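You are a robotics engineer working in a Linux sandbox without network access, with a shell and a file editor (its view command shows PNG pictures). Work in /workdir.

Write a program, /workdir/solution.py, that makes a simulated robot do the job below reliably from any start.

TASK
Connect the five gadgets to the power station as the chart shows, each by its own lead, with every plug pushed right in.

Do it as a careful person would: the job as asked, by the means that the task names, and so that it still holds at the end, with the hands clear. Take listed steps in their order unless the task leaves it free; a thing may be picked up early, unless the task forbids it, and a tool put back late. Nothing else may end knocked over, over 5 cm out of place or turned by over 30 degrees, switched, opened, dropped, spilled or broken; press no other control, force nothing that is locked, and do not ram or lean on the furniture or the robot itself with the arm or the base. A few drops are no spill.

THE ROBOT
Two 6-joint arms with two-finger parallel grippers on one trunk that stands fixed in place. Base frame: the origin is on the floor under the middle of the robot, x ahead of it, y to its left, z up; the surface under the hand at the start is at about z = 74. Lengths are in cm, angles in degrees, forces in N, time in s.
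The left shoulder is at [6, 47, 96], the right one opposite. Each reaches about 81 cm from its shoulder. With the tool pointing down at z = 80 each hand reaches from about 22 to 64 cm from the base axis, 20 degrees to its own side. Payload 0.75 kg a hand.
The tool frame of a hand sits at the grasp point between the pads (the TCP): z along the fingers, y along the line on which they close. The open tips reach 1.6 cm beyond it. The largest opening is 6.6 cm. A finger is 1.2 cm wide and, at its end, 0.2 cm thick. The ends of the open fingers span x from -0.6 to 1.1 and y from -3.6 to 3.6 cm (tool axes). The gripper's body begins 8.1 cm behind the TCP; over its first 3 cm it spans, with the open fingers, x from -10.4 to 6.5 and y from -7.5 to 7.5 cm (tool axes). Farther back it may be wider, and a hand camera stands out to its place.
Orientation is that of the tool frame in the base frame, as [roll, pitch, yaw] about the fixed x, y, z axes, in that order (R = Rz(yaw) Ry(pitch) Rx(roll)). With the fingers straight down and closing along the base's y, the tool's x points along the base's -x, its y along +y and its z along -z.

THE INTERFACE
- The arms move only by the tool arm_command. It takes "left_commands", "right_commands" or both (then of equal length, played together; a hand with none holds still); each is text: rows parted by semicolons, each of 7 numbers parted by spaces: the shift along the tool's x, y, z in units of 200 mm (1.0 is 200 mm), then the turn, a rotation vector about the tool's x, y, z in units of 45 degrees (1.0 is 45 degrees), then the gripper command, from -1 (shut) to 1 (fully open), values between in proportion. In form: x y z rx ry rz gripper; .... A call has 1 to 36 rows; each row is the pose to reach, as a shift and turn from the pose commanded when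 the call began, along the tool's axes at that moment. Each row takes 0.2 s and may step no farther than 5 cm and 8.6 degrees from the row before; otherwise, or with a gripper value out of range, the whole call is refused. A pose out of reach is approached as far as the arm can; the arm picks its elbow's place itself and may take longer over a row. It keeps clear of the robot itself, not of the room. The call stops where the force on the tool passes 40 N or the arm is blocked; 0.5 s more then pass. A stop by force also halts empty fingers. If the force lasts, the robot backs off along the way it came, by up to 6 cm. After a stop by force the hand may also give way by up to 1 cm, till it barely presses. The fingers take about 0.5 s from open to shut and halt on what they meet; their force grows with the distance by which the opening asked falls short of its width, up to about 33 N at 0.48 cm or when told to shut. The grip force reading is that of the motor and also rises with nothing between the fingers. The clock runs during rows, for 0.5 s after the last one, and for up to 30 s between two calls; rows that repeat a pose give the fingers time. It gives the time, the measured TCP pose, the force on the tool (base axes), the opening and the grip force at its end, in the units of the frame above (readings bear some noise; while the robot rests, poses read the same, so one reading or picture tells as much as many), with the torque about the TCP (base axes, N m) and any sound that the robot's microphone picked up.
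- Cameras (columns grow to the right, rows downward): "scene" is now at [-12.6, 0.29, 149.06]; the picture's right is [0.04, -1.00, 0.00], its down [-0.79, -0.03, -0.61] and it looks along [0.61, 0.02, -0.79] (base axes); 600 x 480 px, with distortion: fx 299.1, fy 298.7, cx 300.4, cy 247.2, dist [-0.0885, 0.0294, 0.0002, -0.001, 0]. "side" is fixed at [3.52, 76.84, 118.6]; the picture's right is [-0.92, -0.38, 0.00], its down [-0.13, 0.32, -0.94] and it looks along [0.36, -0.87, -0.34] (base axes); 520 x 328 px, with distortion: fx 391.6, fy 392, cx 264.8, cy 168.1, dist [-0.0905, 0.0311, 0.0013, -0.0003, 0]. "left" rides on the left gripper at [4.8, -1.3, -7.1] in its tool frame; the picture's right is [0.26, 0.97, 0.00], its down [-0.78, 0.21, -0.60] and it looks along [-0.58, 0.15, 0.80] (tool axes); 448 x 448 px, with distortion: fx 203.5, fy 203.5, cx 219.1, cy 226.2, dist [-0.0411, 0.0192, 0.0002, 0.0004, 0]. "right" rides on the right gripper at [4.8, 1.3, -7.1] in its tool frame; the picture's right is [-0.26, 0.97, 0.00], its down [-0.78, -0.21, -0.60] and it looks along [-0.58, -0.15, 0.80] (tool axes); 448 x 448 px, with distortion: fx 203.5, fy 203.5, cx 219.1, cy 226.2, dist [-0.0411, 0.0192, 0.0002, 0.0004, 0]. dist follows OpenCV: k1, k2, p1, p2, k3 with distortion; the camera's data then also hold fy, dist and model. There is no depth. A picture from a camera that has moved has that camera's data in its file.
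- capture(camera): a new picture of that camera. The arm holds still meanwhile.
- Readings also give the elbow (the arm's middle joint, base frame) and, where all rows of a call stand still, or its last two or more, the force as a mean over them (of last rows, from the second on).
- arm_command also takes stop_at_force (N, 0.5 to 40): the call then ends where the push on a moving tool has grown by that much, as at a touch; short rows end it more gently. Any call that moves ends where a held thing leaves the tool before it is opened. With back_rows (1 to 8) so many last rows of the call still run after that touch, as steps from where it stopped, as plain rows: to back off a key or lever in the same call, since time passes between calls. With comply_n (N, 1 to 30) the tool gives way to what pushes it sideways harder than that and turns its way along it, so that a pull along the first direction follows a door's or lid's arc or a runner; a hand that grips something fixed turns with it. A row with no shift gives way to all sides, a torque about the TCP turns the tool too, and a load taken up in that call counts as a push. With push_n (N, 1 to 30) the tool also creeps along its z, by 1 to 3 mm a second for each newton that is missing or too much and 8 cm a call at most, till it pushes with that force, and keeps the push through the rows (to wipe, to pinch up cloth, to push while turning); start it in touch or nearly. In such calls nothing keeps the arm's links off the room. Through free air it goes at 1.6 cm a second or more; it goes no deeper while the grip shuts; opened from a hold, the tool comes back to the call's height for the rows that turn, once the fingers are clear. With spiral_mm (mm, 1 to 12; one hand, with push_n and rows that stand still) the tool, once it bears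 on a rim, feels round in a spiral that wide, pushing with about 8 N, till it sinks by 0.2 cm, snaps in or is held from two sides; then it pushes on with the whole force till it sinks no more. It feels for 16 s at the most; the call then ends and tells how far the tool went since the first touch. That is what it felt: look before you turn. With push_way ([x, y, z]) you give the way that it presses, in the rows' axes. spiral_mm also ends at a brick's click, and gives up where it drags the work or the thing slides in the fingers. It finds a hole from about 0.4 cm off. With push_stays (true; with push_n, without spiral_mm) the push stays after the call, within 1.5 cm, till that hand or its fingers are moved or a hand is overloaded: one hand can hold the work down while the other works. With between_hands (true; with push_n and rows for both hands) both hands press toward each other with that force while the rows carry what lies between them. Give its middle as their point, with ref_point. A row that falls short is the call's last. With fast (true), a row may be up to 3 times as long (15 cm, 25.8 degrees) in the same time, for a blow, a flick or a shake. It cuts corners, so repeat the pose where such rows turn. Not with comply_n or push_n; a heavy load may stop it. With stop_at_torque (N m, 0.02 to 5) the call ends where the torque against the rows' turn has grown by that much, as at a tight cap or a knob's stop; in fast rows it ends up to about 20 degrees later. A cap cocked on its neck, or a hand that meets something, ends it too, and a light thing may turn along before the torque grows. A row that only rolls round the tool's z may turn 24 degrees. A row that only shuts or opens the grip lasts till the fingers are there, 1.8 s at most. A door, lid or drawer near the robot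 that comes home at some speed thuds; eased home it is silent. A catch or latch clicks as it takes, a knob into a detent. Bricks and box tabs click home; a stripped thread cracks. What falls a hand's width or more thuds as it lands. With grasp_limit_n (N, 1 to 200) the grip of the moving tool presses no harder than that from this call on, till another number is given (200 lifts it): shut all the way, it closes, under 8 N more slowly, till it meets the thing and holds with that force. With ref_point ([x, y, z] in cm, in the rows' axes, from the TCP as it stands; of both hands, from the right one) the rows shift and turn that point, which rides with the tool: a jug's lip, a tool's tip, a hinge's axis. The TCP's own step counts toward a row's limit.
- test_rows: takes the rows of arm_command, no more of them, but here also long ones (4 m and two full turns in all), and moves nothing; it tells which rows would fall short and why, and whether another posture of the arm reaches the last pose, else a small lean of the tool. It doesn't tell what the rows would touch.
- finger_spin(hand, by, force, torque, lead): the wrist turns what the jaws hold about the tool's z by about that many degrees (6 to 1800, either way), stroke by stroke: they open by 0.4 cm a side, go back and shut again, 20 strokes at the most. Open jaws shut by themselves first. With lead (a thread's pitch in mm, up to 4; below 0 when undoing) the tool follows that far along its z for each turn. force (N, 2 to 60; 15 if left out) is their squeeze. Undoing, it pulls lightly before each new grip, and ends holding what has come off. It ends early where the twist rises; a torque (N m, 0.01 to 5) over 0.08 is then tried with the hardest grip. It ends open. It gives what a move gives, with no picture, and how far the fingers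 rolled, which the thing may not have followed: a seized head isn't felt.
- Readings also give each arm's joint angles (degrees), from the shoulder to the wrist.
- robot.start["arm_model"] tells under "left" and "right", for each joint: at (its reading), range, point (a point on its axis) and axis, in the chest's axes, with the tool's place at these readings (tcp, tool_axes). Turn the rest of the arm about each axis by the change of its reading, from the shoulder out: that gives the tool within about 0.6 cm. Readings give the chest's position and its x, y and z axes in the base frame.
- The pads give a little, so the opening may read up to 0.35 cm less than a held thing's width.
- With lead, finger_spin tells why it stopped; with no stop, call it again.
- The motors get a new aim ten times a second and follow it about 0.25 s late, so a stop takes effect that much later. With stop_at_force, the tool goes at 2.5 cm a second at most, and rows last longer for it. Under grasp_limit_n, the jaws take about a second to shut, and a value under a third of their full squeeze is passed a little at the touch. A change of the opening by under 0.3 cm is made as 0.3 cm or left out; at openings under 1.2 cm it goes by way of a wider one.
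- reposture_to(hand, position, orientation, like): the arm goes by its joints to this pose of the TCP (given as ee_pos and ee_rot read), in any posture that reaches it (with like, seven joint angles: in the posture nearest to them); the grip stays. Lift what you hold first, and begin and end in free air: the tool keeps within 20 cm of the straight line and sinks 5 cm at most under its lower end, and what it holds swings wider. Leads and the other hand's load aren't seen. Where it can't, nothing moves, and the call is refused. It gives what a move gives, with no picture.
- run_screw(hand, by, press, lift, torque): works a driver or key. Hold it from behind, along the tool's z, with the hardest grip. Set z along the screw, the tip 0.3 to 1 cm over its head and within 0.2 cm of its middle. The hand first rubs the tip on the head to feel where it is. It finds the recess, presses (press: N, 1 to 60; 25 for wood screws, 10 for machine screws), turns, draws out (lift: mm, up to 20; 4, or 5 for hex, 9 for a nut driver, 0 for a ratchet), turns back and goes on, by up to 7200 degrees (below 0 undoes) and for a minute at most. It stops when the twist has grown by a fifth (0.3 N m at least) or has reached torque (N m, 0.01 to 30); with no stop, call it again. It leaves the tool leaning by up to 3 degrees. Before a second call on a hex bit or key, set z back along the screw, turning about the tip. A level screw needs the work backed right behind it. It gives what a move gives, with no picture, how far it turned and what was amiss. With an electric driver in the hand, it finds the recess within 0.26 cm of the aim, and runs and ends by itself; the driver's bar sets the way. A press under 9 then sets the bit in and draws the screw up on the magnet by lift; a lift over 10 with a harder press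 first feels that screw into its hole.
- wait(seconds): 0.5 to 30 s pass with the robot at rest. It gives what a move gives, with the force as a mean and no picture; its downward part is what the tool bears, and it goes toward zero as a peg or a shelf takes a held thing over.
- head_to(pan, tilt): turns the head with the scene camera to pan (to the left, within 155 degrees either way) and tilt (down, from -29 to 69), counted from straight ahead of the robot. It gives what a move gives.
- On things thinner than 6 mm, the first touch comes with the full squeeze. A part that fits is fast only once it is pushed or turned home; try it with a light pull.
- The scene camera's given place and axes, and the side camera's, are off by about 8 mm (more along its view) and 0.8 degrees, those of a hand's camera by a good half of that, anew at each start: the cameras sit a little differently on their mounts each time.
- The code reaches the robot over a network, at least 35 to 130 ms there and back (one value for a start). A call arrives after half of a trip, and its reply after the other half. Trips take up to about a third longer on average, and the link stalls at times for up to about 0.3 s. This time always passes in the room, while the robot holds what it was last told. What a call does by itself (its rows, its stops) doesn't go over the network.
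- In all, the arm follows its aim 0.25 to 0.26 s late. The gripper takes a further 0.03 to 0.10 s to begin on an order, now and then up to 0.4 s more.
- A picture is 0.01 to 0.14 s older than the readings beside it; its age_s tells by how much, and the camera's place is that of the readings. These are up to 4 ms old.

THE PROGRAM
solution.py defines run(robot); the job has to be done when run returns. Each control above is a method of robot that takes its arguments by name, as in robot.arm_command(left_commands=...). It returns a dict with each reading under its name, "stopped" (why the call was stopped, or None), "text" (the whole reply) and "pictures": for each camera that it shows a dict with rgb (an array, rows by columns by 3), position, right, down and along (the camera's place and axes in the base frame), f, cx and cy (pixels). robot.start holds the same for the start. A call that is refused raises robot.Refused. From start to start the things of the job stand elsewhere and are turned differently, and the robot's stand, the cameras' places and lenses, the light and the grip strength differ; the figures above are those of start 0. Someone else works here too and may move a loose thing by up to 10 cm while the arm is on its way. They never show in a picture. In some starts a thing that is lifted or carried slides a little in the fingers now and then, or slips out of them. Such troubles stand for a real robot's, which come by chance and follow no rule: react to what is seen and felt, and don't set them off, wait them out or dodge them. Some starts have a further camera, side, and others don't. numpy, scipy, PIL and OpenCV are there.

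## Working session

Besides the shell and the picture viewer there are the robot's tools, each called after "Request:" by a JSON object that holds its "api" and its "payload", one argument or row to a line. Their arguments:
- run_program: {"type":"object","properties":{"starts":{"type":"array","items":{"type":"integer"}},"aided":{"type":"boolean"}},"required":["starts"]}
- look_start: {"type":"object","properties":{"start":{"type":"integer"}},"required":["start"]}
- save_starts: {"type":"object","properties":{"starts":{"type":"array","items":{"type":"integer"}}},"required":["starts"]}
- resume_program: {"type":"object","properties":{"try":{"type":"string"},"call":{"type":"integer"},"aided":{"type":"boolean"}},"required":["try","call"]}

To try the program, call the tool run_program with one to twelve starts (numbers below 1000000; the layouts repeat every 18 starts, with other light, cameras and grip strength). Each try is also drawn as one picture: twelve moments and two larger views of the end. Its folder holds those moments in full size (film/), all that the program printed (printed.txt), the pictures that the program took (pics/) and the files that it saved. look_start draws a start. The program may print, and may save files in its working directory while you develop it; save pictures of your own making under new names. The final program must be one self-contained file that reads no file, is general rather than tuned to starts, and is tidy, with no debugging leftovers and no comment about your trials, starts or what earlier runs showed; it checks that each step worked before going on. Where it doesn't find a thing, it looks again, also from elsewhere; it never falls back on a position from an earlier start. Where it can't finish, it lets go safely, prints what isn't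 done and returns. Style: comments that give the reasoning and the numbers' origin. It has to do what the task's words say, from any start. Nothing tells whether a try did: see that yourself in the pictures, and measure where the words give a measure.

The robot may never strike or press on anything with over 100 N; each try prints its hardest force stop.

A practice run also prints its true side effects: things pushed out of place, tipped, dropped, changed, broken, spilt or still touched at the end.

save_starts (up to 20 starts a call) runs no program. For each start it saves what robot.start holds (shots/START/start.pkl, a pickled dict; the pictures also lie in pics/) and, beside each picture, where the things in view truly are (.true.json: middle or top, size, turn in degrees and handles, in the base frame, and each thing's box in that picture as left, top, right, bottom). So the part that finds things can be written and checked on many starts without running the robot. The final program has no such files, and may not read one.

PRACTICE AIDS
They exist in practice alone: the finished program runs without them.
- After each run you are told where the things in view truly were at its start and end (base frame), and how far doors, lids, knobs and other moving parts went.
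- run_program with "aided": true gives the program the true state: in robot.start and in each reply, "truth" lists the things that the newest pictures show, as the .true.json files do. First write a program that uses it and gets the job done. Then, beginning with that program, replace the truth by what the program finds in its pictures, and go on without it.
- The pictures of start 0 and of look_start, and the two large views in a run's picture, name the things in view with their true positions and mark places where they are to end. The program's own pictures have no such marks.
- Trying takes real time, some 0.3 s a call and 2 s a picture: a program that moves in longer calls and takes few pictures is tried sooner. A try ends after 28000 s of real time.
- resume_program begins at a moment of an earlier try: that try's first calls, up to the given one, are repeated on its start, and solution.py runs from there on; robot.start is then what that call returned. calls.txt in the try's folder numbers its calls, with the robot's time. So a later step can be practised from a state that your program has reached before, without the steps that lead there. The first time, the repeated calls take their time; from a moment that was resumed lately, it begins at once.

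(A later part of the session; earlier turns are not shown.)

```bash
cd /workdir && cat src/d_arm.py
```

```text
# ------------------------------------------------------------------ the arms

JOINTS = [0, 1, 3, 4, 5, 6]     # the third reading is no joint
# Joint stiffness in N m per radian, from how far the tool trails its command under load.
STIFFNESS = np.array([170, 220, 260, 100, 155, 40.0])
# What is fitted for an arm, with its likely size: six joint zero errors (degrees), a shift
# of the shoulder, and a shift of the finger model on the wrist.
ERROR_MEAN = np.r_[np.zeros(9), 0.14, 0, 0.2]
ERROR_SIGMA = np.r_[np.full(6, 3.0), 1.5, 1.5, 1.0, 0.08, 0.08, 0.08]
# Upper arm and forearm add up to 60.6 cm; a nearly straight arm steers poorly.
LONGEST_REACH = 58.5


class Arm:
    """One arm, with the calibration that turns its readings into true poses."""

    def __init__(self, job, side):
        start = job.robot.start
        self.job, self.side, self.sign = job, side, 1 if side == 'left' else -1
        self.model = start['arm_model'][side]
        self.chest = pose(squared_up(np.array(start['chest axes']).T), start['chest position'])
        self.shoulder = apply(self.chest, self.model['point'][1])
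        self.errors = ERROR_MEAN.copy()
        self.take_readings(start)
        self.command, self.opening = self.reading, FULL_OPENING
        self.given_mount = self.mount = inv(self.reading) @ camera_pose(start['pictures'][side])
        self.parked = False

    def take_readings(self, reply):
        def read(name):
            return np.array(reply[f'{self.side}_{name}'], float)

        axes = Rotation.from_euler('xyz', read('ee_rot'), degrees=True).as_matrix()
        self.reading = pose(axes, read('ee_pos'))
        self.angles = read('joint angles')[JOINTS]
        self.force = read('wrist_force')
        self.gap = float(read('finger_gap'))

    # -- kinematics, in the base frame

    def chain(self, angles):
        """The tool's pose, and each joint's axis and a point on it."""
        T, axes, points = self.chest, [], []
        for k, angle in zip(JOINTS, angles):
            axis, point = unit(self.model['axis'][k]), np.array(self.model['point'][k])
            axes.append(T[:3, :3] @ axis)
            points.append(apply(T, point))
            R = about(axis, angle - self.model['at'][k])
            T = T @ pose(R, point - R @ point)
        tool = pose(squared_up(np.array(self.model['tool_axes']).T), self.model['tcp'])
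        return T @ tool, np.array(axes), np.array(points)

    def angles_for(self, target):
        angles, scale = self.angles.copy(), np.array([1, 1, 1, 20, 20, 20])
        for _ in range(25):
            T, axes, points = self.chain(angles)
            J = np.c_[np.cross(axes, T[:3, 3] - points), axes].T * scale[:, None]
            change = np.linalg.solve(J.T @ J + np.eye(6), J.T @ (step_to(T, target) * scale))
            angles += np.degrees(change) / max(1, norm(change) / 0.4)
            if norm(change) < 1e-3:
                break
        return angles

    def correction(self, angles, errors):
        return at(*errors[6:9]) @ self.chain(angles + errors[:6])[0] @ inv(self.chain(angles)[0])

    def truly(self, reading, angles, errors=None):
        errors = self.errors if errors is None else errors
        return self.correction(angles, errors) @ reading @ at(*errors[9:])

    def give(self, point, force):
        """The step by which a command has to lead for the arm to press so at a tool point."""
        T, axes, points = self.chain(self.angles)
        levers = np.cross(axes, apply(T, point) - points) / 100
        R = self.job.board[:3, :3]
        bend = levers @ (R @ force) / STIFFNESS
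        return np.r_[bend @ np.cross(axes, T[:3, 3] - points) @ R, bend @ axes @ R]

    # -- poses in the board's frame

    def tool(self):
        return inv(self.job.board) @ self.truly(self.reading, self.angles)

    def reading_for(self, target):
        wanted = reading = self.job.board @ target @ at(*-self.errors[9:])
        for _ in range(2):
            reading = inv(self.correction(self.angles_for(reading), self.errors)) @ wanted
        return reading

    def stretch(self, target):
        """How far the wrist is from the shoulder with the tool at target."""
        return norm(apply(self.job.board @ target, WRIST) - self.errors[6:9] - self.shoulder)

    def within_reach(self, target, reach=LONGEST_REACH - 2):
        """The target, drawn level towards the shoulder as far as it has to be."""
        towards = apply(inv(self.job.board), self.shoulder) - apply(target, WRIST)
        excess = max(self.stretch(target) - reach, 0)
        return at(*excess * unit(towards * (1, 1, 0))) @ target

    # -- moving

    def send(self, commands, opening=None, pace=3.0, rest=1):
        """Plays a path of commanded poses. Tells whether it ran to its end."""
        self.opening = self.opening if opening is None else opening
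        grip = np.clip(2 * self.opening / FULL_OPENING - 1, -1, 1)
        path, last = [], self.command
        for command in commands:
            step = step_to(last, command)
            count = int(max(norm(step[:3]) / pace, np.degrees(norm(step[3:])) / 7)) + 1
            path += [moved(last, step * (k + 1) / count) for k in range(count)]
            last = command
        path += [last] * rest
        self.parked, self.heard = False, ''
        for first in range(0, len(path), 36):
            part = path[first:first + 36]
            rows = [step_to(np.eye(4), inv(self.command) @ T) for T in part]
            text = ';'.join(' '.join(f'{v:.5f}' for v in (*r[:3] / 20, *r[3:] * 4 / np.pi, grip))
                            for r in rows)
            reply = self.job.robot.arm_command(**{f'{self.side}_commands': text})
            self.take_readings(reply)
            self.heard += reply['text']
            self.job.listen(reply['text'])
            self.command = part[-1]
            if reply['stopped']:
                self.command = self.reading
                return False
        return True

    def move(self, *targets, **how):
        """Goes through true poses in free air; the tool may come to rest 1 cm off."""
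        if not self.send([self.reading_for(T) for T in targets], **how):
            raise Setback(f'the {self.side} arm was stopped on its way')

    def shift(self, step, **how):
        """Adds a step, given in the board's axes, to the command."""
        R = self.job.board[:3, :3]
        return self.send([moved(self.command, np.r_[R @ step[:3], R @ step[3:]])], **how)

    def nudge(self, target, gain=1.0, **how):
        """Adds what is still missing to the command, which takes out sag and friction."""
        if not self.shift(step_to(self.tool(), target) * gain, **how):
            raise Setback(f'the {self.side} arm met something')

    def set_opening(self, opening, rest=3):
        self.send([], opening, rest=rest)

    def rise(self, height):
        tool = self.tool()
        if tool[2, 3] < height - 1:
            self.move(self.within_reach(at(0, 0, height - tool[2, 3]) @ tool, LONGEST_REACH + 1))

    def park(self):
        """Out to its own side, clear of the other arm and of the head's view."""
        if not self.parked:
            self.send([pose(hand_axes(0), (28, 40 * self.sign, 98))], FULL_OPENING, pace=4)
            self.parked = True

    # -- seeing

    def look(self):
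        view = View(self.job.robot.capture(camera=self.side)['pictures'][self.side])
        view.reading, view.angles, view.gap = view.given @ inv(self.given_mount), self.angles, self.gap
        self.place_view(view)
        return view

    def place_view(self, view):
        view.tool = inv(self.job.board) @ self.truly(view.reading, view.angles)
        view.camera = view.tool @ self.mount
        self.hide_fingers(view, (1, -1))

    def hide_fingers(self, view, sides):
        view.hidden[:] = 0
        for hull, side in itertools.product(FINGER_HULLS, sides):
            view.hide(apply(inv(self.mount), (hull + view.gap / 2 * Y) * (1, side, 1)), 2)

    def fit_mount(self, views):
        """Finds the camera's true place on the hand from the outline of the fingers."""
        fingers, cov = np.eye(4), spread(0.55, 0.35, lever=-self.given_mount[:3, 3])
        for k, view in enumerate(views):
            view.camera = self.given_mount
            view.hidden[:] = 0
            model = lambda eye, gap=view.gap: finger_edges(gap)
            found = view.fit(model, fingers, cov) if k else view.search(model, fingers, cov, 12000)
            if found.share < 0.6:
                return False
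            fingers, cov = found.pose, found.cov
        self.mount = inv(fingers) @ self.given_mount
        return True

    def fit_errors(self, views):
        """Fits the errors to the cameras' poses that the board's edges gave.

        Returns each view's misfit in units of what the model leaves, 0.08 cm and 0.3 degrees.
        """
        scale = np.r_[np.full(3, 1 / 0.08), np.full(3, 1 / np.radians(0.3))]

        def misfits(errors):
            return np.array([step_to(self.truly(v.reading, v.angles, errors) @ self.mount,
                                     self.job.board @ v.measured) * scale for v in views])

        def residuals(errors):
            miss = misfits(errors)
            size = np.linalg.norm(miss, axis=1, keepdims=True)
            soft = miss / (1 + (size / 3) ** 2) ** 0.3      # one wrong view must not rule
            return np.r_[soft.ravel(), (errors - ERROR_MEAN) / ERROR_SIGMA]

        self.errors = least_squares(residuals, self.errors, x_scale=ERROR_SIGMA, max_nfev=20).x
        return np.linalg.norm(misfits(self.errors), axis=1)
```

```bash
cd /workdir && cat src/e_plugs.py
```

```text
# ------------------------------------------------------------- finding plugs

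# (log R/G, log B/G) of each lead less that of the board's wood. Taken against the wood,
# these hardly change with the light or a camera's colour cast.
HUES = {'red': (0.87, 0.27), 'yellow': (-0.01, -0.9), 'purple': (0.16, 1.08),
        'black': (-0.2, 0.39), 'white': (-0.2, 0.39)}


def ramp(value, zero, one):
    return np.clip((value - zero) / (one - zero), 0, 1)


def on_board(points, margin=0.0):
    return np.all(np.abs(points[..., :2]) < np.array(BOARD_HALF) - margin, -1)


class Colours:
    """How much each pixel of a view looks like each lead, from 0 to 1."""

    def __init__(self, view):
        self.view = view
        height, width = view.hidden.shape
        uv = np.stack(np.meshgrid(np.arange(width), np.arange(height)), -1).astype(np.float32)
        lens = np.array([[view.focal[0], 0, view.centre[0]], [0, view.focal[1], view.centre[1]],
                         [0, 0, 1]])
        xy = cv2.undistortPoints(uv.reshape(-1, 1, 2), lens, view.distortion).reshape(-1, 2)
        rays, eye = np.c_[xy, np.ones(len(xy))] @ view.camera[:3, :3].T, view.camera[:3, 3]
        ground = eye + rays * (eye[2] / np.maximum(-rays[:, 2:], 1e-3))
        free = (on_board(ground, -14) & (ground[:, 0] < 13) & ~behind_housings(eye, ground, 0.4)
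                & (view.hidden.ravel() == 0))
        self.ground, self.free = ground.reshape(height, width, 3), free.reshape(height, width)
        wood = self.free & on_board(self.ground, 0.3)
        log = np.log(cv2.GaussianBlur(view.rgb.astype(np.float32), (0, 0), 0.7) + 6)
        hue = log[..., ::2] - log[..., 1:2]
        self.hue = hue - (np.median(hue[wood], 0) if wood.sum() > 500 else (0.22, -0.4))
        # Black and white differ in brightness alone: against their surroundings, black is
        # about 1.1 darker in log G and white 0.35 brighter. The grey table has their hue.
        grey = np.clip(40 * log[..., 1], 0, 255).astype(np.uint8)
        window = 2 * int(np.clip(2.5 * view.focal[0] / eye[2], 8, 50)) + 1
        grey[~self.free] = np.median(grey[self.free]) if self.free.any() else 0
        self.lighter = log[..., 1] - cv2.medianBlur(grey, window) / 40
        self.wood, self.maps = wood, {}

    def of(self, colour):
        if colour not in self.maps:
            hue = np.array(HUES[colour], np.float32)
            share = self.hue @ hue / (hue @ hue)
            aside = np.linalg.norm(self.hue - np.clip(share, -0.5, 2)[..., None] * hue, axis=-1)
            likeness = ramp(share, 0.2, 0.75)
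            if colour == 'black':       # its sides mirror the wood, but are darker than shadows
                likeness = ramp(np.minimum(share, 1) - 0.8 * self.lighter, 0.6, 1.1)
                likeness *= ramp(self.lighter + 0.2 * ~self.wood, -0.2, -0.45)
            elif colour == 'white':
                likeness *= ramp(self.lighter - 0.45 * ~self.wood, -0.4, -0.2)
                # Where purple blurs into wood, the mixture is grey too.
                likeness *= ramp(cv2.dilate(self.hue[..., 1], np.ones((5, 5))), 0.7, 0.55)
            likeness *= ramp(aside / np.maximum(share, 1), 0.32, 0.16)
            self.maps[colour] = (likeness * self.free).astype(np.float32)
        return self.maps[colour]

    def from_above(self, image, middle, half, per_cm, height=0.5):
        """The image laid onto a level plane, and the place of each of its cells."""
        steps = np.arange(-half, half + 1e-6, 1 / per_cm)
        cells = np.stack(np.meshgrid(middle[0] + steps, middle[1] + steps, [height],
                                     indexing='ij'), -1)[:, :, 0]
        ahead = apply(inv(self.view.camera), cells)[..., 2] > 2
        uv = self.view.pixels(cells)
        return sample(image, uv) * (ahead & self.view.shows(uv)), cells

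    def clutter(self):
        return np.max([self.of(colour) for colour in LEADS], 0)


def lying(kind, x, y, yaw, on_edge=False):
    width, height, _ = PLUGS[kind][0]
    return pose(about(Z, yaw) @ about(X, 90 * on_edge), (x, y, (width if on_edge else height) / 2))


def likeness(colours, colour, kind, T, shifts=np.zeros((1, 3))):
    """How well a plug at T, shifted by each of shifts, matches: colour inside, none outside."""
    view, image = colours.view, colours.of(colour)
    eye = apply(inv(T), view.camera[:3, 3])
    edges = placed(plug_edges(kind, colour, eye, False), T)
    gap = max(0.13, 1.1 * norm(eye) / view.focal[0])        # just over a pixel
    cord = apply(T, np.outer([-1.6, -2.0, -2.4, -2.8], X))
    core = apply(T, np.outer([-0.8, -0.3, 0.3, 0.8], X))

    def mean(points):
        return sample(image, view.pixels(points + shifts[:, None])).mean(1)

    border = mean(edges[:, :3] + gap * edges[:, 6:9]) - mean(edges[:, :3] - gap * edges[:, 6:9])
    return 0.7 * border + 0.15 * mean(cord) + 0.15 * mean(core)


class Sighting:
    def __init__(self, kind, on_edge, found, score):
        self.kind, self.on_edge, self.pose, self.score = kind, on_edge, found, score


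def lying_spread(T, shift, yaw):
    """A plug lies flat, give or take a cord under it."""
    return spread((shift, shift, 0.06), (4, 2, yaw), axes=about(Z, heading(T)))


def spot_plugs(colours, colour, kinds, middle, half):
    """For each thick patch of the colour within half of middle, what it may be, best first."""
    view, per_cm = colours.view, 10
    above, cells = colours.from_above(colours.of(colour), middle, half, per_cm)
    patch = (cv2.GaussianBlur(above, (0, 0), 1) > 0.45).astype(np.uint8)
    thickness = cv2.GaussianBlur(cv2.distanceTransform(patch, cv2.DIST_L2, 5), (0, 0), 2) / per_cm
    # What is much thicker than a plug is the table, the floor or the robot's trunk.
    thickness *= cv2.distanceTransform((thickness < 1.3).astype(np.uint8), cv2.DIST_L2, 5) > 3 * per_cm
    patches = []
    for _ in range(4):
        k = np.unravel_index(np.argmax(thickness), thickness.shape)
        if thickness[k] < 0.28:         # a cord is 0.175 to either side, a plug at least 0.4
            break
        place = cells[k]
        thickness[np.linalg.norm(cells - place, axis=-1) < 1.4] = 0
        grid = np.arange(-1, 1.01, 0.167)
        shifts = np.array(list(itertools.product(grid, grid, [0])))
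        turned = [(likeness(colours, colour, kinds[0], lying(kinds[0], *place[:2], yaw), shifts)
                   .max(), yaw) for yaw in range(-180, 180, 15)]
        sightings = []
        for kind, on_edge in itertools.product(kinds, (False, True)):
            if on_edge and kind == 'barrel':
                continue
            tried = []
            for _, yaw in sorted(turned, reverse=True)[:4]:
                T = lying(kind, *place[:2], yaw, on_edge)
                scores = likeness(colours, colour, kind, T, shifts)
                tried.append((scores.max(), at(*shifts[np.argmax(scores)]) @ T))
            T = max(tried, key=lambda t: t[0])[1]
            model = lambda eye: plug_edges(kind, colour, eye)
            reach = max(0.25 * view.focal[0] / norm(place - view.camera[:3, 3]), 2)
            found = view.fit(model, T, lying_spread(T, 0.3, 10), (reach, 2, 2))
            score = 0.7 * likeness(colours, colour, kind, found.pose)[0] + 0.3 * found.share
            # Plugs are rarely on edge; shadows on the grey table can pass for black or white.
            score -= 0.05 * on_edge + 0.2 * (colour in ('black', 'white') and not on_board(place))
            sightings.append(Sighting(kind, on_edge, found.pose, score))
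        patches.append(sorted(sightings, key=lambda s: -s.score))
    patches.sort(key=lambda p: -p[0].score)
    return [p for k, p in enumerate(patches)
            if all(norm(p[0].pose[:3, 3] - q[0].pose[:3, 3]) > 1 for q in patches[:k])]
```

```bash
cd /workdir && cat src/g_job.py
```

```text
# ------------------------------------------------------------------- the job

CARRY_HEIGHT = 7.5          # of the TCP: the fingertips then pass over plugs that are in
GRIP_BEHIND = 0.25          # fingertips behind the body's middle leave its front in view
USUAL_TILT = 15


class Plug:
    def __init__(self, colour, kind, housing, port):
        self.colour, self.kind, self.housing, self.port = colour, kind, housing, port
        self.name = f'{colour} {"wide" if kind == "wide" else "small"} plug'
        (self.width, self.height, _), self.nose, self.held_gap = PLUGS[kind]
        self.tip = (BODY_LENGTH / 2 + self.nose[0]) * X
        self.socket = socket_pose(housing, port)
        self.home = self.socket @ at(-BODY_LENGTH / 2, 0, 0)
        self.pose = None        # where it was last seen
        self.on_edge = self.seated = False
        self.mate = None        # the lead's other end

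    def edges(self, with_nose=True):
        return lambda eye: plug_edges(self.kind, self.colour, eye, with_nose)

    def hide_in(self, view, place, margin=2):
        """Masks the plug at that place, with the first of its cord."""
        relative = inv(view.camera) @ place
        for middle, size in ((0 * X, (BODY_LENGTH, self.width, self.height)),
                             (self.tip - self.nose[0] / 2 * X, self.nose[:3]),
                             (-2 * X, (1.6, 0.6, 0.6))):
            corners = apply(relative, box_corners(middle, size))
            if corners[:, 2].min() > 1:
                view.hide(corners, margin)


def grasp_pose(place, tilt, height=0.0, along=-GRIP_BEHIND, aside=0.0):
    """The tool's pose with its fingertips on either side of a plug that lies at place."""
    level = pose(about(Z, heading(place)), (*place[:2, 3], height))
    axes = hand_axes(tilt, heading(place))
    return pose(axes, apply(level, (along, aside, 0)) - axes @ FINGERTIP)


def hand_clear(tool, opening):
    """Whether the hand keeps 0.4 cm off every housing."""
    fingers = np.vstack(FINGER_HULLS) + opening / 2 * Y
    points = apply(tool, np.vstack([PALM, fingers, fingers * (1, -1, 1)]))
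    for name in HOUSINGS:
        middle, size = housing_box(name)
        over = np.all(np.abs(points[:, :2] - middle[:2]) < size[:2] / 2 + 0.4, 1)
        if np.any(points[over, 2] < TOPS.get(name, size[2]) + 0.4):
            return False
    return True


class Job:
    def __init__(self, robot):
        self.robot = robot
        self.board = None       # the board's pose in the base frame
        self.drift = spread(0, 0)       # how far it may have slid since it was last seen
        self.head_error = None
        self.arms = [Arm(self, 'left'), Arm(self, 'right')]
        self.plugs = []

    def other(self, arm):
        return self.arms[arm is self.arms[0]]

    def listen(self, text):
        pass

    def note(self, *a, **k):
        pass

    # -- finding the board and calibrating the arms on it

    def overview(self):
        """A picture from the head, with its camera placed by the board's edges."""
        for arm in self.arms:
            arm.park()
        level = TABLE_Z + BOARD_THICKNESS
        for pan, tilt in ((0, 50), (-15, 44), (15, 56)):
            self.robot.head_to(pan=pan, tilt=tilt)
            view = View(self.robot.capture(camera='scene')['pictures']['scene'])
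            found = None
            if self.board is not None:
                found = view.search(board_edges, self.head_error @ self.board,
                                    spread(0.5, 0.4), 500, 1, (4, 3, 2))
            if found is None or found.share < 0.55:
                # The board may lie anywhere between the hands' reaches of 22 and 64 cm.
                found = view.search(board_edges, at(41, 0, level),
                                    spread((7, 8, 0.6), (0.7, 0.7, 6)), 40000, 6)
            if found.share > 0.45:
                break
        else:
            raise Setback('the board with the station is not to be seen')
        view.camera = inv(found.pose) @ view.given
        seen = found.pose if self.board is None else inv(self.head_error) @ found.pose
        seen = pose(about(Z, heading(seen)), (*seen[:2, 3], level))
        if self.board is None:
            self.board, self.head_error = seen, found.pose @ inv(seen)
        elif norm(step_to(self.board, seen) * (1, 1, 0, 0, 0, 30)) > 0.7:
            self.note('board moved', step_to(self.board, seen))
            self.board, self.drift = seen, spread((0.3, 0.3, 0), (0, 0, 0.5))
        return view

    def measure_camera(self, view, shift, degrees, far_off=True):
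        """Finds a hand camera's pose from the board; the errors turn about the wrist."""
        cov = spread(shift, degrees, lever=-apply(view.tool, WRIST))
        found = (view.search if far_off else view.fit)(board_edges, np.eye(4), cov)
        view.measured = inv(found.pose) @ view.camera
        return found

    def calibrate(self, arm):
        """The readings are 2 to 6 degrees off, and a socket allows 0.1 cm; the camera, which
        sees both the fingers and the housings, closes that gap."""
        self.other(arm).park()
        for x, y in ((-9, 22), (-4, 16), (-12, 28)):
            arm.move(pose(hand_axes(0), (x, y * arm.sign, 11)), opening=FULL_OPENING, pace=4)
            pair = [arm.look()]
            arm.set_opening(4.3)
            if arm.fit_mount(pair + [arm.look()]):
                break
        else:
            raise Setback(f'the {arm.side} camera does not show its fingers clearly')
        views, good = [], []
        # x, y, z, tilt and yaw: high up at first, then spread over where the hand will work.
        for x, y, z, tilt, yaw in ((-5, 22, 14, 12, 0), (-4, 10, 11, 22, -8), (-2, 3, 7, 30, 0),
                                   (-8, 14, 7, 25, 25), (2, 19, 5.5, 15, 0), (1, 29, 6, 20, -12),
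                                   (-6, 26, 9, 28, -30), (-1, 9, 6, 16, 0)):
            target = pose(hand_axes(tilt, yaw * arm.sign), (x, y * arm.sign, z))
            arm.move(arm.within_reach(target), opening=FULL_OPENING)
            view = arm.look()
            views.append(view)
            found = self.measure_camera(view, *((0.4, 1.2) if len(good) > 1 else (0.8, 3.0)))
            if found.share > 0.4 and found.agreeing > 50:
                good.append(view)
                arm.fit_errors(good)
        good = []
        for view in views:      # once more, now that the guesses are close
            arm.place_view(view)
            if self.measure_camera(view, 0.2, 0.6, far_off=False).share > 0.4:
                good.append(view)
        if len(good) < 4 or np.sum(arm.fit_errors(good) < 5) < 4:
            raise Setback(f'the {arm.side} arm could not be calibrated')
        for view in good:
            arm.place_view(view)
            view.camera = view.measured
        return good

    def look(self, arm):
        """A hand picture, used first to follow the board, which creeps under hard pushes."""
        view = arm.look()
        self.hide_seated(view)
        self.drift = self.drift + spread((0.02, 0.02, 0), (0, 0, 0.02))
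        cov = self.drift + spread(0.06, 0.25, lever=-view.camera[:3, 3])
        if self.drift[0, 0] > 0.15 ** 2:
            found = view.search(board_edges, np.eye(4), cov, 1000, 2, (5, 3, 2))
        else:
            found = view.fit(board_edges, np.eye(4), cov)
        self.note('board', found.agreeing, found.visible, step_to(np.eye(4), found.pose) * (1, 1, 1, 57, 57, 57))
        if found.agreeing > 40 and found.share > 0.35:
            gain = self.drift @ np.linalg.inv(cov)
            step = gain @ step_to(np.eye(4), found.pose)
            self.board = self.board @ moved(np.eye(4), step * (1, 1, 0, 0, 0, 1))
            self.drift = self.drift - gain @ (cov - found.cov) @ gain.T
            arm.place_view(view)
            self.hide_seated(view)
        elif found.visible > 100 and found.share < 0.2:
            raise Setback('the board is not where it was')
        return view

    def hide_seated(self, view):
        for plug in self.plugs:
            if plug.seated:
                plug.hide_in(view, plug.home, 3)

    # -- finding plugs

    def survey(self):
        """Rough places of all loose plugs from the head. Returns the spare patches too."""
        view = self.overview()
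        self.hide_seated(view)
        colours, places = Colours(view), {}
        for colour in LEADS:
            loose = [p for p in self.plugs if p.colour == colour and not p.seated]
            if not loose:
                continue
            patches = spot_plugs(colours, colour, [p.kind for p in loose], (-5, 0), 45)
            patches = [p for p in patches if p[0].score > 0.45]
            places[colour] = [p[0].pose for p in patches]
            # From so far a plug's kind is unsure, so being near its last place counts too.
            best = [[next(s for s in patch if s.kind == plug.kind) for patch in patches]
                    for plug in loose]
            cost = [[-s.score + (0.01 * min(norm((s.pose - plug.pose)[:2, 3]), 15)
                                 if plug.pose is not None else 0) for s in row]
                    for plug, row in zip(loose, best)]
            for i, k in zip(*linear_sum_assignment(np.reshape(cost, (len(loose), -1)))):
                loose[i].pose = best[i][k].pose
        self.note('survey', view=view)
        return places

    def look_at(self, place, height=7.0):
        """Holds the fingertips of the arm that reaches best over a place, and looks."""
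        targets = [(arm, grasp_pose(at(min(place[0], 2), place[1], 0), tilt, height, 0))
                   for tilt in (15, 25) for arm in self.arms]
        arm, target = min(targets, key=lambda t: max(t[0].stretch(t[1]), LONGEST_REACH - 3)
                          - 0.5 * (not t[0].parked))
        self.travel(arm, arm.within_reach(target), opening=FULL_OPENING)
        return self.look(arm)

    def spot(self, view, plug, middle, half):
        """Looks for the plug around middle, noting its mate too if that shows."""
        colours = Colours(view)
        ends = {p.kind: p for p in (plug, plug.mate) if not p.seated}
        found = {}
        for patch in spot_plugs(colours, plug.colour, list(ends), middle, half):
            self.note('patch', [(s.kind, s.on_edge, round(float(s.score), 2)) for s in patch], patch[0].pose[:3, 3], heading(patch[0].pose))
            if patch[0].score > 0.55:
                found.setdefault(patch[0].kind, patch[0])
        for kind, sighting in found.items():
            ends[kind].pose, ends[kind].on_edge = sighting.pose, sighting.on_edge
        self.note('spot', view=view, plug=plug)
        return colours if plug.kind in found else None

    def find(self, plug):
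        places = self.survey().get(plug.colour, [])
        places = [T[:2, 3] for T in ([plug.pose] if plug.pose is not None else []) + places]
        places += list(itertools.product((0, -11), (30, 15, 0, -15, -30)))
        looked = []
        for place in places:
            if all(norm(np.subtract(place, p)) > 3 for p in looked):
                looked.append(place)
                if self.spot(self.look_at(place), plug, place, 10):
                    return
        raise Setback(f'the {plug.name} is not to be seen')

    # -- taking and leaving a plug

    def least_tilt(self, arm, place, height=0.0, least=USUAL_TILT):
        """Tilting draws the wrist back and so adds reach. None if that is not enough."""
        for reach, most in ((LONGEST_REACH - 1.5, 26), (LONGEST_REACH, 37)):
            for tilt in [*range(least, most + 1), *range(least - 1, 4, -1)]:
                tool = grasp_pose(place, tilt, height)
                if arm.stretch(tool) <= reach and (height or hand_clear(tool, 3)):
                    return tilt
        return None

    def inserting_arms(self, plug):
        """The arms that reach the plug's socket, each with its least tilt, the better first."""
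        height = plug.home[2, 3] - plug.height / 2
        tilts = [(self.least_tilt(arm, plug.home, height), arm) for arm in self.arms]
        return sorted([t for t in tilts if t[0]], key=lambda t: t[0])

    def travel(self, arm, target, **how):
        """Up, across and down, keeping short of the housings."""
        self.other(arm).park()
        way = []
        for T in [target] if arm.parked else [arm.tool(), target]:
            way.append(at(0, 0, max(CARRY_HEIGHT - T[2, 3], 0)) @ T)
        if len(way) == 2 and abs(way[0][1, 3] - way[1][1, 3]) > 4:
            way[1:1] = [at(min(2 - T[0, 3], 0), 0, 0) @ T for T in way]
        arm.move(*way, target, **how)

    def pick(self, arm, plug, tilt):
        """Takes the plug by its sides. Returns its pose in the tool's frame."""
        opening = plug.width + 1.2
        self.travel(arm, grasp_pose(plug.pose, tilt, 4.5), opening=FULL_OPENING)
        if not self.spot(self.look(arm), plug, plug.pose[:2, 3], 3):
            raise Setback(f'the {plug.name} is no longer there')
        arm.move(grasp_pose(plug.pose, tilt, 3), opening=opening)
        arm.nudge(grasp_pose(plug.pose, tilt, 2))
        view = arm.look()
        found = view.fit(plug.edges(), plug.pose, lying_spread(plug.pose, 0.15, 3))
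        self.note('low', found.agreeing, found.visible, step_to(plug.pose, found.pose) * (1, 1, 1, 57, 57, 57), view=view, plug=plug)
        if found.share < 0.35:
            raise Setback(f'the {plug.name} is no longer there')
        plug.pose = found.pose
        for height in (0.9, 0.3, 0.05, 0.05):
            arm.nudge(grasp_pose(plug.pose, tilt, height))
        arm.set_opening(0, rest=4)
        held = self.see_grip(arm, plug)
        if abs(arm.gap - plug.held_gap) > 0.15:
            raise Setback(f'the fingers closed to {arm.gap:.2f} cm on the {plug.name}')
        arm.shift(np.r_[0, 0, 3.5, 0, 0, 0], pace=1.5)
        return self.see_held(arm, plug, held, arm.look(), 0.03, 1.5)

    def see_grip(self, arm, plug):
        """The plug's pose in the hand while it is still on the board, which fixes its depth."""
        view = arm.look()
        arm.hide_fingers(view, [-arm.sign])     # the other finger is behind the plug
        middle = apply(view.tool, apply(inv(view.tool), plug.pose[:3, 3]) * (1, 0, 1))
        across = view.tool[:3, 1]
        ahead = unit(np.cross(across, Z))
        guess = pose(np.c_[ahead, across, np.cross(ahead, across)], (*middle[:2], plug.height / 2))
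        found = view.fit(plug.edges(), guess, spread((0.15, 0.04, 0.03), (1, 0.7, 1), axes=guess[:3, :3]))
        held = inv(view.tool) @ found.pose
        self.note('grip', found.agreeing, found.visible, step_to(guess, found.pose) * (1, 1, 1, 57, 57, 57), apply(view.tool, FINGERTIP)[2], arm.gap, view=view, plug=plug, held=held)
        return held

    def see_held(self, arm, plug, held, view, slide, pitch, with_nose=True):
        arm.hide_fingers(view, [-arm.sign])
        guess = view.tool @ held
        pads = apply(view.tool, 0.7 * FINGERTIP)
        cov = spread((slide, 0.02, slide), (0.3, pitch, 0.6), guess[:3, 3] - pads, guess[:3, :3])
        found = view.fit(plug.edges(with_nose), guess, cov)
        now = inv(view.tool) @ found.pose
        self.note('held', found.agreeing, found.visible, step_to(guess, found.pose) * (1, 1, 1, 57, 57, 57), view=view, plug=plug, held=now)
        if abs(arm.gap - plug.held_gap) > 0.15:
            raise Setback(f'the {plug.name} slipped out of the fingers')
        return now

    def put_down(self, arm, plug, held, place):
        def tool_for(height):
            return at(0, 0, height + plug.height / 2) @ place @ inv(held)

        self.travel(arm, tool_for(2.5), pace=2)
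        for height in (1.2, 0.4, 0.1):
            arm.nudge(tool_for(height))
        plug.pose = arm.tool() @ held
        arm.set_opening(plug.width + 1.2)
        arm.shift(np.r_[0, 0, 6, 0, 0, 0])

    # -- plugging in

    def see_socket(self, arm, plug, held, socket, cov, first=False):
        view = arm.look()
        self.hide_seated(view)
        plug.hide_in(view, view.tool @ held)
        model = lambda eye: placed(housing_edges(plug.housing, apply(plug.socket, eye)), inv(plug.socket))
        cov = cov + spread(0.025, 0.15, lever=socket[:3, 3] - view.camera[:3, 3])
        found = (view.search if first else view.fit)(model, socket, cov)
        self.note('socket', found.agreeing, found.visible, step_to(plug.socket, found.pose) * (1, 1, 1, 57, 57, 57), np.sqrt(np.diag(found.cov)[:3]), view=view, plug=plug, socket=found.pose)
        return view, found

    def insert(self, arm, plug, held):
        socket = plug.socket

        def tool_for(short, up=0.0):
            level = pose(about(Z, heading(socket)), socket[:3, 3])
            return level @ at(-short, 0, up) @ at(*-plug.tip) @ inv(held)

        self.travel(arm, tool_for(6.5, 3), pace=2)
        cov = self.drift + spread((0.2, 0.2, 0.08), (0.3, 0.3, 1.0))
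        view, found = self.see_socket(arm, plug, held, socket, cov, True)
        socket, held = found.pose, self.see_held(arm, plug, held, view, 0.03, 1.5)
        arm.move(tool_for(5.5, 1.2))
        for short in (4.5, 3.5, 2.7, 2, 1.6, 1.3, 1, 0.8, 0.6, 0.45, 0.3, 0.15):
            arm.nudge(tool_for(short), np.array([1, .5, .5, .5, .5, .5]) if short < 3 else 1)
            if short in (4.5, 2.7, 1.6, 1):
                view, found = self.see_socket(arm, plug, held, socket, found.cov)
                socket = found.pose
                held = self.see_held(arm, plug, held, view, 0.01, 0.4, short > 3)
        self.push(arm, plug, held, socket)

    def push(self, arm, plug, held, socket):
        arm.shift(np.r_[0.2, np.zeros(5)])
        lead = np.zeros(6)
        for k in range(24):
            miss = socket[:3, 3] - apply(arm.tool() @ held, plug.tip)
            self.note('push', k, miss, norm(arm.force))
            if k == 5:
                view, found = self.see_socket(arm, plug, held, socket, spread((0.15, 0.05, 0.03), 0.2))
                self.see_held(arm, plug, held, view, 0.02, 2, False)
            if -miss[0] > plug.nose[0] + 0.5 or abs(miss[2]) > 0.3 or (k > 9 and -miss[0] < 0.15):
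                break
            more = arm.give(held[:3, 3], 1.5 * X) * (norm(arm.force) < 31)
            lead += more
            going = arm.shift(more + np.r_[0.6 * miss * (0, 1, 1), 0, 0, 0], rest=4)
            if 'snap' in arm.heard or not going:
                break
        snapped = 'snap' in arm.heard
        self.note('result', plug.name, snapped, k, socket[:3, 3] - apply(arm.tool() @ held, plug.tip))
        self.drift = self.drift + spread((0.25, 0.1, 0), (0, 0, 0.3))
        if going:
            arm.shift(-0.75 * lead, rest=2)
        if not snapped:
            arm.shift(np.r_[-4, 0, 0.4, 0, 0, 0], pace=0.7)
            raise Setback(f'the {plug.name} did not snap in')
        arm.set_opening(plug.width + 1.3)
        arm.shift(np.r_[-0.5, 0, 5, 0, 0, 0], pace=2)
        plug.seated, plug.pose = True, plug.home

    # -- the whole

    def relay_place(self, plug, giver, taker, tilt):
        colours = Colours(self.look_at(apply(inv(self.board), (0, 0, 0))[:2] * (0, 1) + (-3, 0), 13))
        per_cm = 5
        busy, cells = colours.from_above(colours.clutter(), (-3, 0), 20, per_cm, 0.2)
        seen, _ = colours.from_above(colours.free.astype(np.float32), (-3, 0), 20, per_cm, 0.2)
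        room = cv2.distanceTransform(((busy < 0.35) & (seen > 0.5)).astype(np.uint8), cv2.DIST_L2, 5) / per_cm
        best = (np.inf, None, None)
        for x, y, yaw in itertools.product(np.arange(-13, 3.1, 1), np.arange(-16, 16.1, .5), (-45, -30, -15, 0, 15, 30, 45)):
            place = pose(about(Z, yaw), (x, y, 0))
            stretch = max(giver.stretch(grasp_pose(place, 25)), taker.stretch(grasp_pose(place, max(tilt, 22))))
            if stretch > 57.8:
                continue
            spine = apply(place, np.outer([-1.2, 0, 1.2, 2], X))
            clear = sample(room, ((spine[:, :2] - cells[0, 0, :2]) * per_cm)[:, ::-1]).min()
            cost = abs(yaw) * 0.02 + 2 * max(3 - clear, 0) ** 2 + 0.1 * abs(x + 2) + 0.05 * abs(y - plug.socket[1, 3]) + 0.3 * max(stretch - 56, 0)
            if cost < best[0]:
                best = cost, place, clear
        self.note('room', best[0], best[2], view=colours.view)
        return best[1]

    def connect(self, plug):
        failures = 0
        for _ in range(5):
            arm = None
            try:
                self.find(plug)
                options = self.inserting_arms(plug)
                direct = [(self.least_tilt(arm, plug.pose, least=tilt), tilt, arm) for tilt, arm in options]
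                direct = sorted([d for d in direct if d[0] and d[0] <= options[0][0] + 10 and (d[0] >= d[1] or d[1] == USUAL_TILT)], key=lambda d: d[0])
                if direct:
                    tilt, _, arm = direct[0]
                    self.note('direct', plug.name, arm.side, tilt)
                    self.insert(arm, plug, self.pick(arm, plug, tilt))
                    return
                tilt, taker = options[0]
                arm = self.other(taker)
                if not self.least_tilt(arm, plug.pose):
                    arm = taker
                place = self.relay_place(plug, arm, taker, tilt)
                tilt = max(self.least_tilt(arm, place), self.least_tilt(arm, plug.pose))
                self.note('relay', plug.name, arm.side, tilt, place[:3, 3], heading(place))
                self.put_down(arm, plug, self.pick(arm, plug, tilt), place)
            except Setback as why:
                print(why)
                for arm in self.arms:
                    self.let_go(arm, plug)
                failures += 1
                if failures == 2:
                    return

    def let_go(self, arm, plug):
        if arm.parked:
            return
        tool = arm.tool()
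        if arm.opening == 0:
            if tool[2, 3] > 2.2:
                arm.move(at(min(-1 - tool[0, 3], 0), 0, 0) @ tool)
                arm.move(at(min(-1 - tool[0, 3], 0), 0, 2.2 - tool[2, 3]) @ tool)
            arm.set_opening(3)
        arm.rise(CARRY_HEIGHT)
```

```bash
cd /workdir && cat hooks/rec.py hooks/plan.py lab.py tools.py; cat py
```

```text
# ---- development hooks
import pickle, time
np.set_printoptions(precision=2,suppress=True,linewidth=170)
class Rec:
    def __init__(s,robot): s.r=robot; s.start=robot.start; s.truth={}; s.fresh={}; s.n=0; s.t=0; s.Refused=robot.Refused; s.take(robot.start)
    def take(s,o):
        if 'truth' in o: s.fresh={t['name']:t for t in o['truth']}; s.truth.update(s.fresh)
        s.t=o.get('time',s.t)
    def __getattr__(s,k):
        f=getattr(s.r,k)
        def g(**kw):
            o=f(**kw); s.n+=1
            if k=='capture': s.take(o)
            s.t=o.get('time',s.t)
            if o.get('stopped'): print(f'  [{s.n}] STOP',o['stopped'][:150])
            for l in o['text'].split('\n'):
                if 'heard' in l and 'snap' not in l: print(f'  [{s.n}]',l[:100])
            return o
        return g
VIEWS=[]
def truth_board(job):
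    b=job.robot.truth['charging board']; return pose(about(Z,(b['yaw']+180)%180-90),(*b['centre'][:2],74.9))
def truth_in_board(job,name,fresh=True):
    t=(job.robot.fresh if fresh else job.robot.truth).get(name)
    if t is None: return None
    T=inv(truth_board(job))@pose(about(Z,t['yaw']+90),t['centre']); return T,t
def keep(job,view,tag,**kw):
    d=dict(view.__dict__); d.pop('log',None); d['hidden']=np.packbits(d['hidden'])
    VIEWS.append(dict(tag=tag,n=job.robot.n,view=d,truth=dict(job.robot.fresh),tboard=truth_board(job) if job.robot.truth else None,**kw))
def dump(job):
    pickle.dump((VIEWS,[(a.errors,a.mount) for a in job.arms]),open('views.pkl','wb'))
LOGF=open('log.txt','w')
def note(self,*a,view=None,plug=None,**kw):
    a=[np.round(x,2) if isinstance(x,(float,np.floating)) else x for x in a]
    if view is not None:
        arm=[x for x in self.arms if not x.parked]
        keep(self,view,a[0],plug=plug and plug.name,kind=plug and plug.kind,mount=arm[0].mount if arm else None,side=arm[0].side if arm else None,board=self.board,ppose=plug and plug.pose,seated=[(p.colour,p.kind,p.housing,p.port) for p in self.plugs if p.seated],**kw)
        r=plug and self.robot.truth and truth_in_board(self,plug.name)
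        if r and a[0] in('spot','low') and plug.pose is not None: a+=['err',(plug.pose-r[0])[:3,3],round((heading(plug.pose)-heading(r[0])+90)%180-90),r[1]['tilt'],r[1]['foot_top_z']]
        if r and 'held' in kw: T=view.tool@kw['held']; a+=['err',(T-r[0])[:3,3],round(np.degrees(np.arccos(T[2,0]))-r[1]['tilt'],1)]
        if a[0]=='survey':
            a+=[' | '.join(f"{p.name[:2]}{p.kind[0]} {p.pose[0,3]:.0f},{p.pose[1,3]:.0f} {heading(p.pose):.0f}" for p in self.plugs if not p.seated and p.pose is not None)]
            if self.robot.truth: a+=['B',truth_board(self)[:2,3],round(heading(truth_board(self)))]
    print(f'[{self.robot.n}]',*a,file=LOGF,flush=True)
    if a[0] in ('direct','relay','result','board moved','aside'): print(f'[{self.robot.n} t{self.robot.t:.0f}]',*a)
Job.note=note
CHART=[('red','fan'),('yellow','speaker'),('black','night light'),('white','clock'),('purple','battery')]
def aside(job,plug,x,y,yaw):
    job.find(plug); place=pose(about(Z,yaw),(x,y,0)); arm=job.arms[y<0]; job.note('aside',plug.name)
    tilt=max(job.least_tilt(arm,place),job.least_tilt(arm,plug.pose))
    job.put_down(arm,plug,job.pick(arm,plug,tilt),place)
def run(robot):
    job=Job(Rec(robot)); t0=time.time()
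    try:
        v=job.overview(); keep(job,v,'scene')
        for arm in job.arms:
            vs=job.calibrate(arm)
            for v in vs: keep(job,v,'calib',mount=arm.mount,side=arm.side)
            job.note(arm.side,len(vs),arm.errors,arm.fit_errors(vs))
        P={}
        for k,(c,g) in enumerate(CHART):
            a=P[c[0]+'w']=Plug(c,'wide','station',k+1); b=P[c[0]+'s']=Plug(c,HOUSINGS[g][5],g,3); a.mate,b.mate=b,a
        job.plugs=list(P.values())
        y=job.board[1,3]
        for n in ORDERS[0 if y<-4.5 else 1 if y<1 else 2].split():
            if ':' in n:
                n,a=n.split(':')
                try: aside(job,P[n],*eval(a))
                except Setback as e:
                    print(e)
                    for arm in job.arms: job.let_go(arm,P[n])
            else: job.connect(P[n])
        job.survey()
    finally:
        dump(job); print('real',time.time()-t0,'sim',job.robot.t,'calls',job.robot.n)
ORDERS=['ws:4,-27.8,0 ps pw bs:4,13.3,0 rw rs bs bw ww ws ys yw','ws:4,-27.8,0 ps pw rs:5,-16.5,0 bs bw rw rs ww ws ys yw','ps:4,-7.5,0 bs:4,13.3,0 bw:0,19.5,0 ww ws ps pw rw rs bs bw ys yw']
ORDERS[2]='ws:4,-27.8,0 ps pw bw bs rw rs ww ws ys yw'
import sys; sys.path.insert(0,'/workdir')
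import importlib, sol
from sol import *
import pickle, glob, time
from tools import mont
np.set_printoptions(precision=2,suppress=True,linewidth=170)
def load(run):
    V,cal=pickle.load(open(glob.glob(f'/workdir/runs/{run}*/views.pkl')[0],'rb'))
    for e in V: e['run']=run
    return V
def view(e):
    v=View.__new__(View); v.__dict__.update(e['view']); h,w=v.rgb.shape[:2]
    v.hidden=np.unpackbits(v.hidden)[:h*w].reshape(h,w).copy()
    v.log=np.log(cv2.GaussianBlur(v.rgb.astype(np.float32),(0,0),0.7)+20); return v
def crop(v,c,r=50,sc=4,pts=None,gamma=0.7,label=None,pts2=None):
    c=np.round(c).astype(int); im=np.pad(v.rgb,((300,300),(300,300),(0,0)))[c[1]+300-r:c[1]+300+r,c[0]+300-r:c[0]+300+r]
    im=cv2.resize((255*(im[:,:,::-1]/255.)**gamma).astype(np.uint8),None,fx=sc,fy=sc,interpolation=cv2.INTER_CUBIC)
    for P,col in ((pts,(0,255,0)),(pts2,(255,255,0))):
        if P is not None:
            for p in P: cv2.circle(im,tuple(np.round((p-c+r+.5)*sc-.5).astype(int)),1,col,-1)
    im=im[::-1,::-1].copy()
    if label: cv2.putText(im,label,(3,14),0,0.45,(0,255,0),1)
    return im
HOME=[('yellow','wide',29.9),('yellow','flat',24.1),('black','wide',16.4),('black','barrel',10.6),('purple','wide',2.9),('purple','flat',-2.9),('red','wide',-10.6),('red','barrel',-16.4),('white','wide',-24.1),('white','flat',-29.9)]
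def top(e,per=6,x0=-21,x1=17,y=40,label=None):
    v=view(e); xs=np.arange(x1,x0,-1/per); ys=np.arange(y,-y,-1/per)
    P=np.stack(np.meshgrid(xs,ys,[0.3],indexing='ij'),-1)[:,:,0]; uv=v.pixels(P)
    im=sample(v.rgb,uv)[...,::-1]*((apply(inv(v.camera),P)[...,2]>2)[...,None]); im=(255*(im/255.)**0.85).astype(np.uint8).copy()
    cv2.putText(im,label or str(e['n']),(3,14),0,0.45,(0,0,0),2); return im
def tops(run,out='tmp/b.png',cols=3,sel=slice(None),per=6):
    mont([top(e,per) for e in load(run) if e['tag']=='survey'][sel],out,cols,1,rot=False)
import cv2, numpy as np, sys
def mont(files,out,cols=3,sc=1,rot=True,crop=None):
    ims=[]
    for f in files:
        im=cv2.imread(f) if isinstance(f,str) else f
        if crop: im=im[crop[1]:crop[3],crop[0]:crop[2]]
        if rot: im=im[::-1,::-1]
        im=cv2.resize(im,None,fx=sc,fy=sc,interpolation=cv2.INTER_CUBIC).copy()
        if isinstance(f,str): cv2.putText(im,f.split('/')[-1],(3,14),0,0.45,(0,255,0),1)
        ims.append(im)
    h=max(i.shape[0] for i in ims); w=max(i.shape[1] for i in ims)
    ims=[np.pad(i,((0,h-i.shape[0]),(0,w-i.shape[1]),(0,0))) for i in ims]
    while len(ims)%cols: ims.append(np.zeros_like(ims[0]))
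    cv2.imwrite(out,np.vstack([np.hstack(ims[i:i+cols]) for i in range(0,len(ims),cols)]))
#!/bin/sh
PYTHONPATH=$PYTHONPATH:/workdir exec python3 "$@"
```

```bash
cd /workdir && grep -E "push|result|direct" runs/016_start2/log.txt | awk '{ if ($2=="push") printf "%s ", $0; else print "\n" $0 }' | sed -E 's/\[[0-9]+\] push//g' | cut -c1-1000 | head -80
```

```text
[74] direct purple small plug right 15
 0 [ 0.   -0.06 -0.03] 15.92  1 [-0.01 -0.06 -0.04] 14.34  2 [-0.09 -0.04 -0.03] 10.13  3 [-0.13 -0.04 -0.02] 17.02  4 [-0.18 -0.04 -0.03] 11.49  5 [-0.2  -0.03 -0.02] 15.69  6 [-0.23 -0.02 -0.03] 12.86  7 [-0.25 -0.02 -0.02] 18.12  8 [-0.34 -0.05 -0.03] 15.16  9 [-0.35 -0.05 -0.03] 25.36  10 [-0.43 -0.07 -0.05] 23.75 
[119] result purple small plug True 10 [-0.7  -0.03 -0.12]

[127] direct purple wide plug right 15
 0 [-0.07  0.21 -0.03] 18.12  1 [-0.25  0.08 -0.01] 17.23  2 [-0.28  0.08 -0.02] 11.82  3 [-0.36  0.01  0.01] 19.81  4 [-0.41  0.06 -0.01] 15.35  5 [-0.44  0.06 -0.01] 16.86  6 [-0.49  0.04 -0.01] 22.0  7 [-0.53  0.05 -0.02] 22.05  8 [-0.55  0.03 -0.01] 17.2  9 [-0.62  0.03 -0.02] 20.56  10 [-0.67  0.04 -0.01] 17.84  11 [-0.72  0.04 -0.01] 29.75  12 [-0.76  0.02 -0.02] 27.99  13 [-0.77  0.01 -0.02] 23.89  14 [-0.8  -0.01 -0.02] 29.94 
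[176] result purple wide plug True 14 [-1.21  0.02 -0.03]

[208] direct red wide plug right 20
 0 [-0.04 -0.03 -0.03] 31.84  1 [-0.12 -0.   -0.03] 28.15  2 [-0.36  0.19 -0.  ] 5.71  3 [-0.37  0.18  0.02] 31.73  4 [-0.37  0.16  0.02] 32.91  5 [-0.44  0.05  0.02] 33.21  6 [-0.45  0.05  0.02] 32.07  7 [-0.43 -0.02  0.09] 30.86  8 [-0.46 -0.05  0.07] 33.46  9 [-0.49 -0.06  0.09] 14.08  10 [-0.55 -0.08  0.14] 22.22  11 [-0.59 -0.06  0.12] 4.17  12 [-0.62 -0.02  0.12] 5.87  13 [-0.65 -0.01  0.12] 18.17  14 [-0.66  0.01  0.11] 22.39  15 [-0.68  0.04  0.1 ] 9.47  16 [-0.69  0.05  0.09] 34.2  17 [-0.7   0.05  0.09] 13.75  18 [-0.72  0.18  0.04] 36.14 
[261] result red wide plug False 18 [-0.73  0.14  0.03]

[271] direct red wide plug left 15
 0 [-0.02  0.09  0.01] 24.73  1 [-0.16 -0.03  0.04] 12.48  2 [-0.2  -0.03  0.04] 23.06  3 [-0.27 -0.04  0.05] 26.9  4 [-0.32 -0.02  0.03] 27.75  5 [-0.41  0.04  0.06] 10.04  6 [-0.41  0.03  0.06] 9.08  7 [-0.42  0.03  0.05] 17.64  8 [-0.44  0.01  0.06] 13.49  9 [-0.55  0.01  0.06] 9.77  10 [-0.55 -0.    0.03] 26.52  11 [-0.61 -0.    0.04] 11.42  12 [-0.64 -0.04  0.06] 14.14  13 [-0.67 -0.05  0.05] 14.41  14 [-0.69 -0.05  0.06] 13.58  15 [-0.71 -0.07  0.02] 17.76 
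[321] result red wide plug True 15 [-1.1  -0.26 -0.02]

[356] direct red small plug right 15
 0 [-0.07 -0.08  0.08] 16.71  1 [-0.2   0.04  0.06] 10.07  2 [-0.33  0.11  0.02] 11.52  3 [-0.42  0.09 -0.13] 15.84  4 [-0.43  0.07 -0.11] 14.62  5 [-0.61 -0.05 -0.02] 7.15  6 [-0.62 -0.05 -0.01] 12.26  7 [-0.64 -0.05 -0.01] 13.63  8 [-0.66 -0.04 -0.02] 21.31  9 [-0.81 -0.04 -0.04] 11.09  10 [-0.81 -0.04 -0.02] 13.36  11 [-0.83 -0.03 -0.02] 20.61  12 [-0.87 -0.04 -0.  ] 15.1  13 [-0.89 -0.03 -0.  ] 18.46  14 [-0.98 -0.03 -0.01] 13.86  15 [-0.99 -0.03 -0.01] 19.72  16 [-1.   -0.02 -0.01] 18.77 
[407] result red small plug True 16 [-1.36  0.12 -0.11]

[499] direct black wide plug right 15
 0 [ 0.1  -0.02  0.03] 19.6  1 [ 0.1  -0.04  0.03] 14.1  2 [ 0.08 -0.05  0.04] 18.62  3 [ 0.09 -0.05  0.04] 23.99  4 [ 0.04 -0.11  0.15] 7.49  5 [ 0.04 -0.11  0.16] 7.52  6 [ 0.04 -0.09  0.16] 9.35  7 [ 0.02 -0.06  0.23] 16.73  8 [ 0.02 -0.04  0.24] 12.18  9 [0.01 0.08 0.24] 12.5  10 [0.01 0.12 0.23] 11.67 
[543] result black wide plug False 10 [0.01 0.12 0.23]

[554] direct black wide plug right 15
 0 [-0.02  0.02 -0.06] 23.26  1 [-0.04 -0.05 -0.13] 19.89  2 [-0.08 -0.06 -0.12] 23.46  3 [-0.14 -0.08 -0.11] 16.42  4 [-0.18 -0.09 -0.1 ] 10.42  5 [-0.19 -0.1  -0.09] 11.38  6 [-0.21 -0.1  -0.07] 11.94  7 [-0.24 -0.08  0.1 ] 16.83  8 [-0.31 -0.05  0.09] 10.38  9 [-0.33 -0.03  0.1 ] 11.91  10 [-0.33 -0.04  0.1 ] 13.28  11 [-0.38 -0.03  0.12] 15.86  12 [-0.39 -0.03  0.12] 14.34  13 [-0.39 -0.01  0.11] 18.97  14 [-0.4  -0.    0.11] 17.44  15 [-0.43  0.1   0.08] 20.83  16 [-0.45  0.18  0.04] 33.64  17 [-0.47  0.18  0.03] 24.84  18 [-0.52  0.16  0.04] 34.88 
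[607] result black wide plug False 18 [-0.67  0.11  0.03]
```

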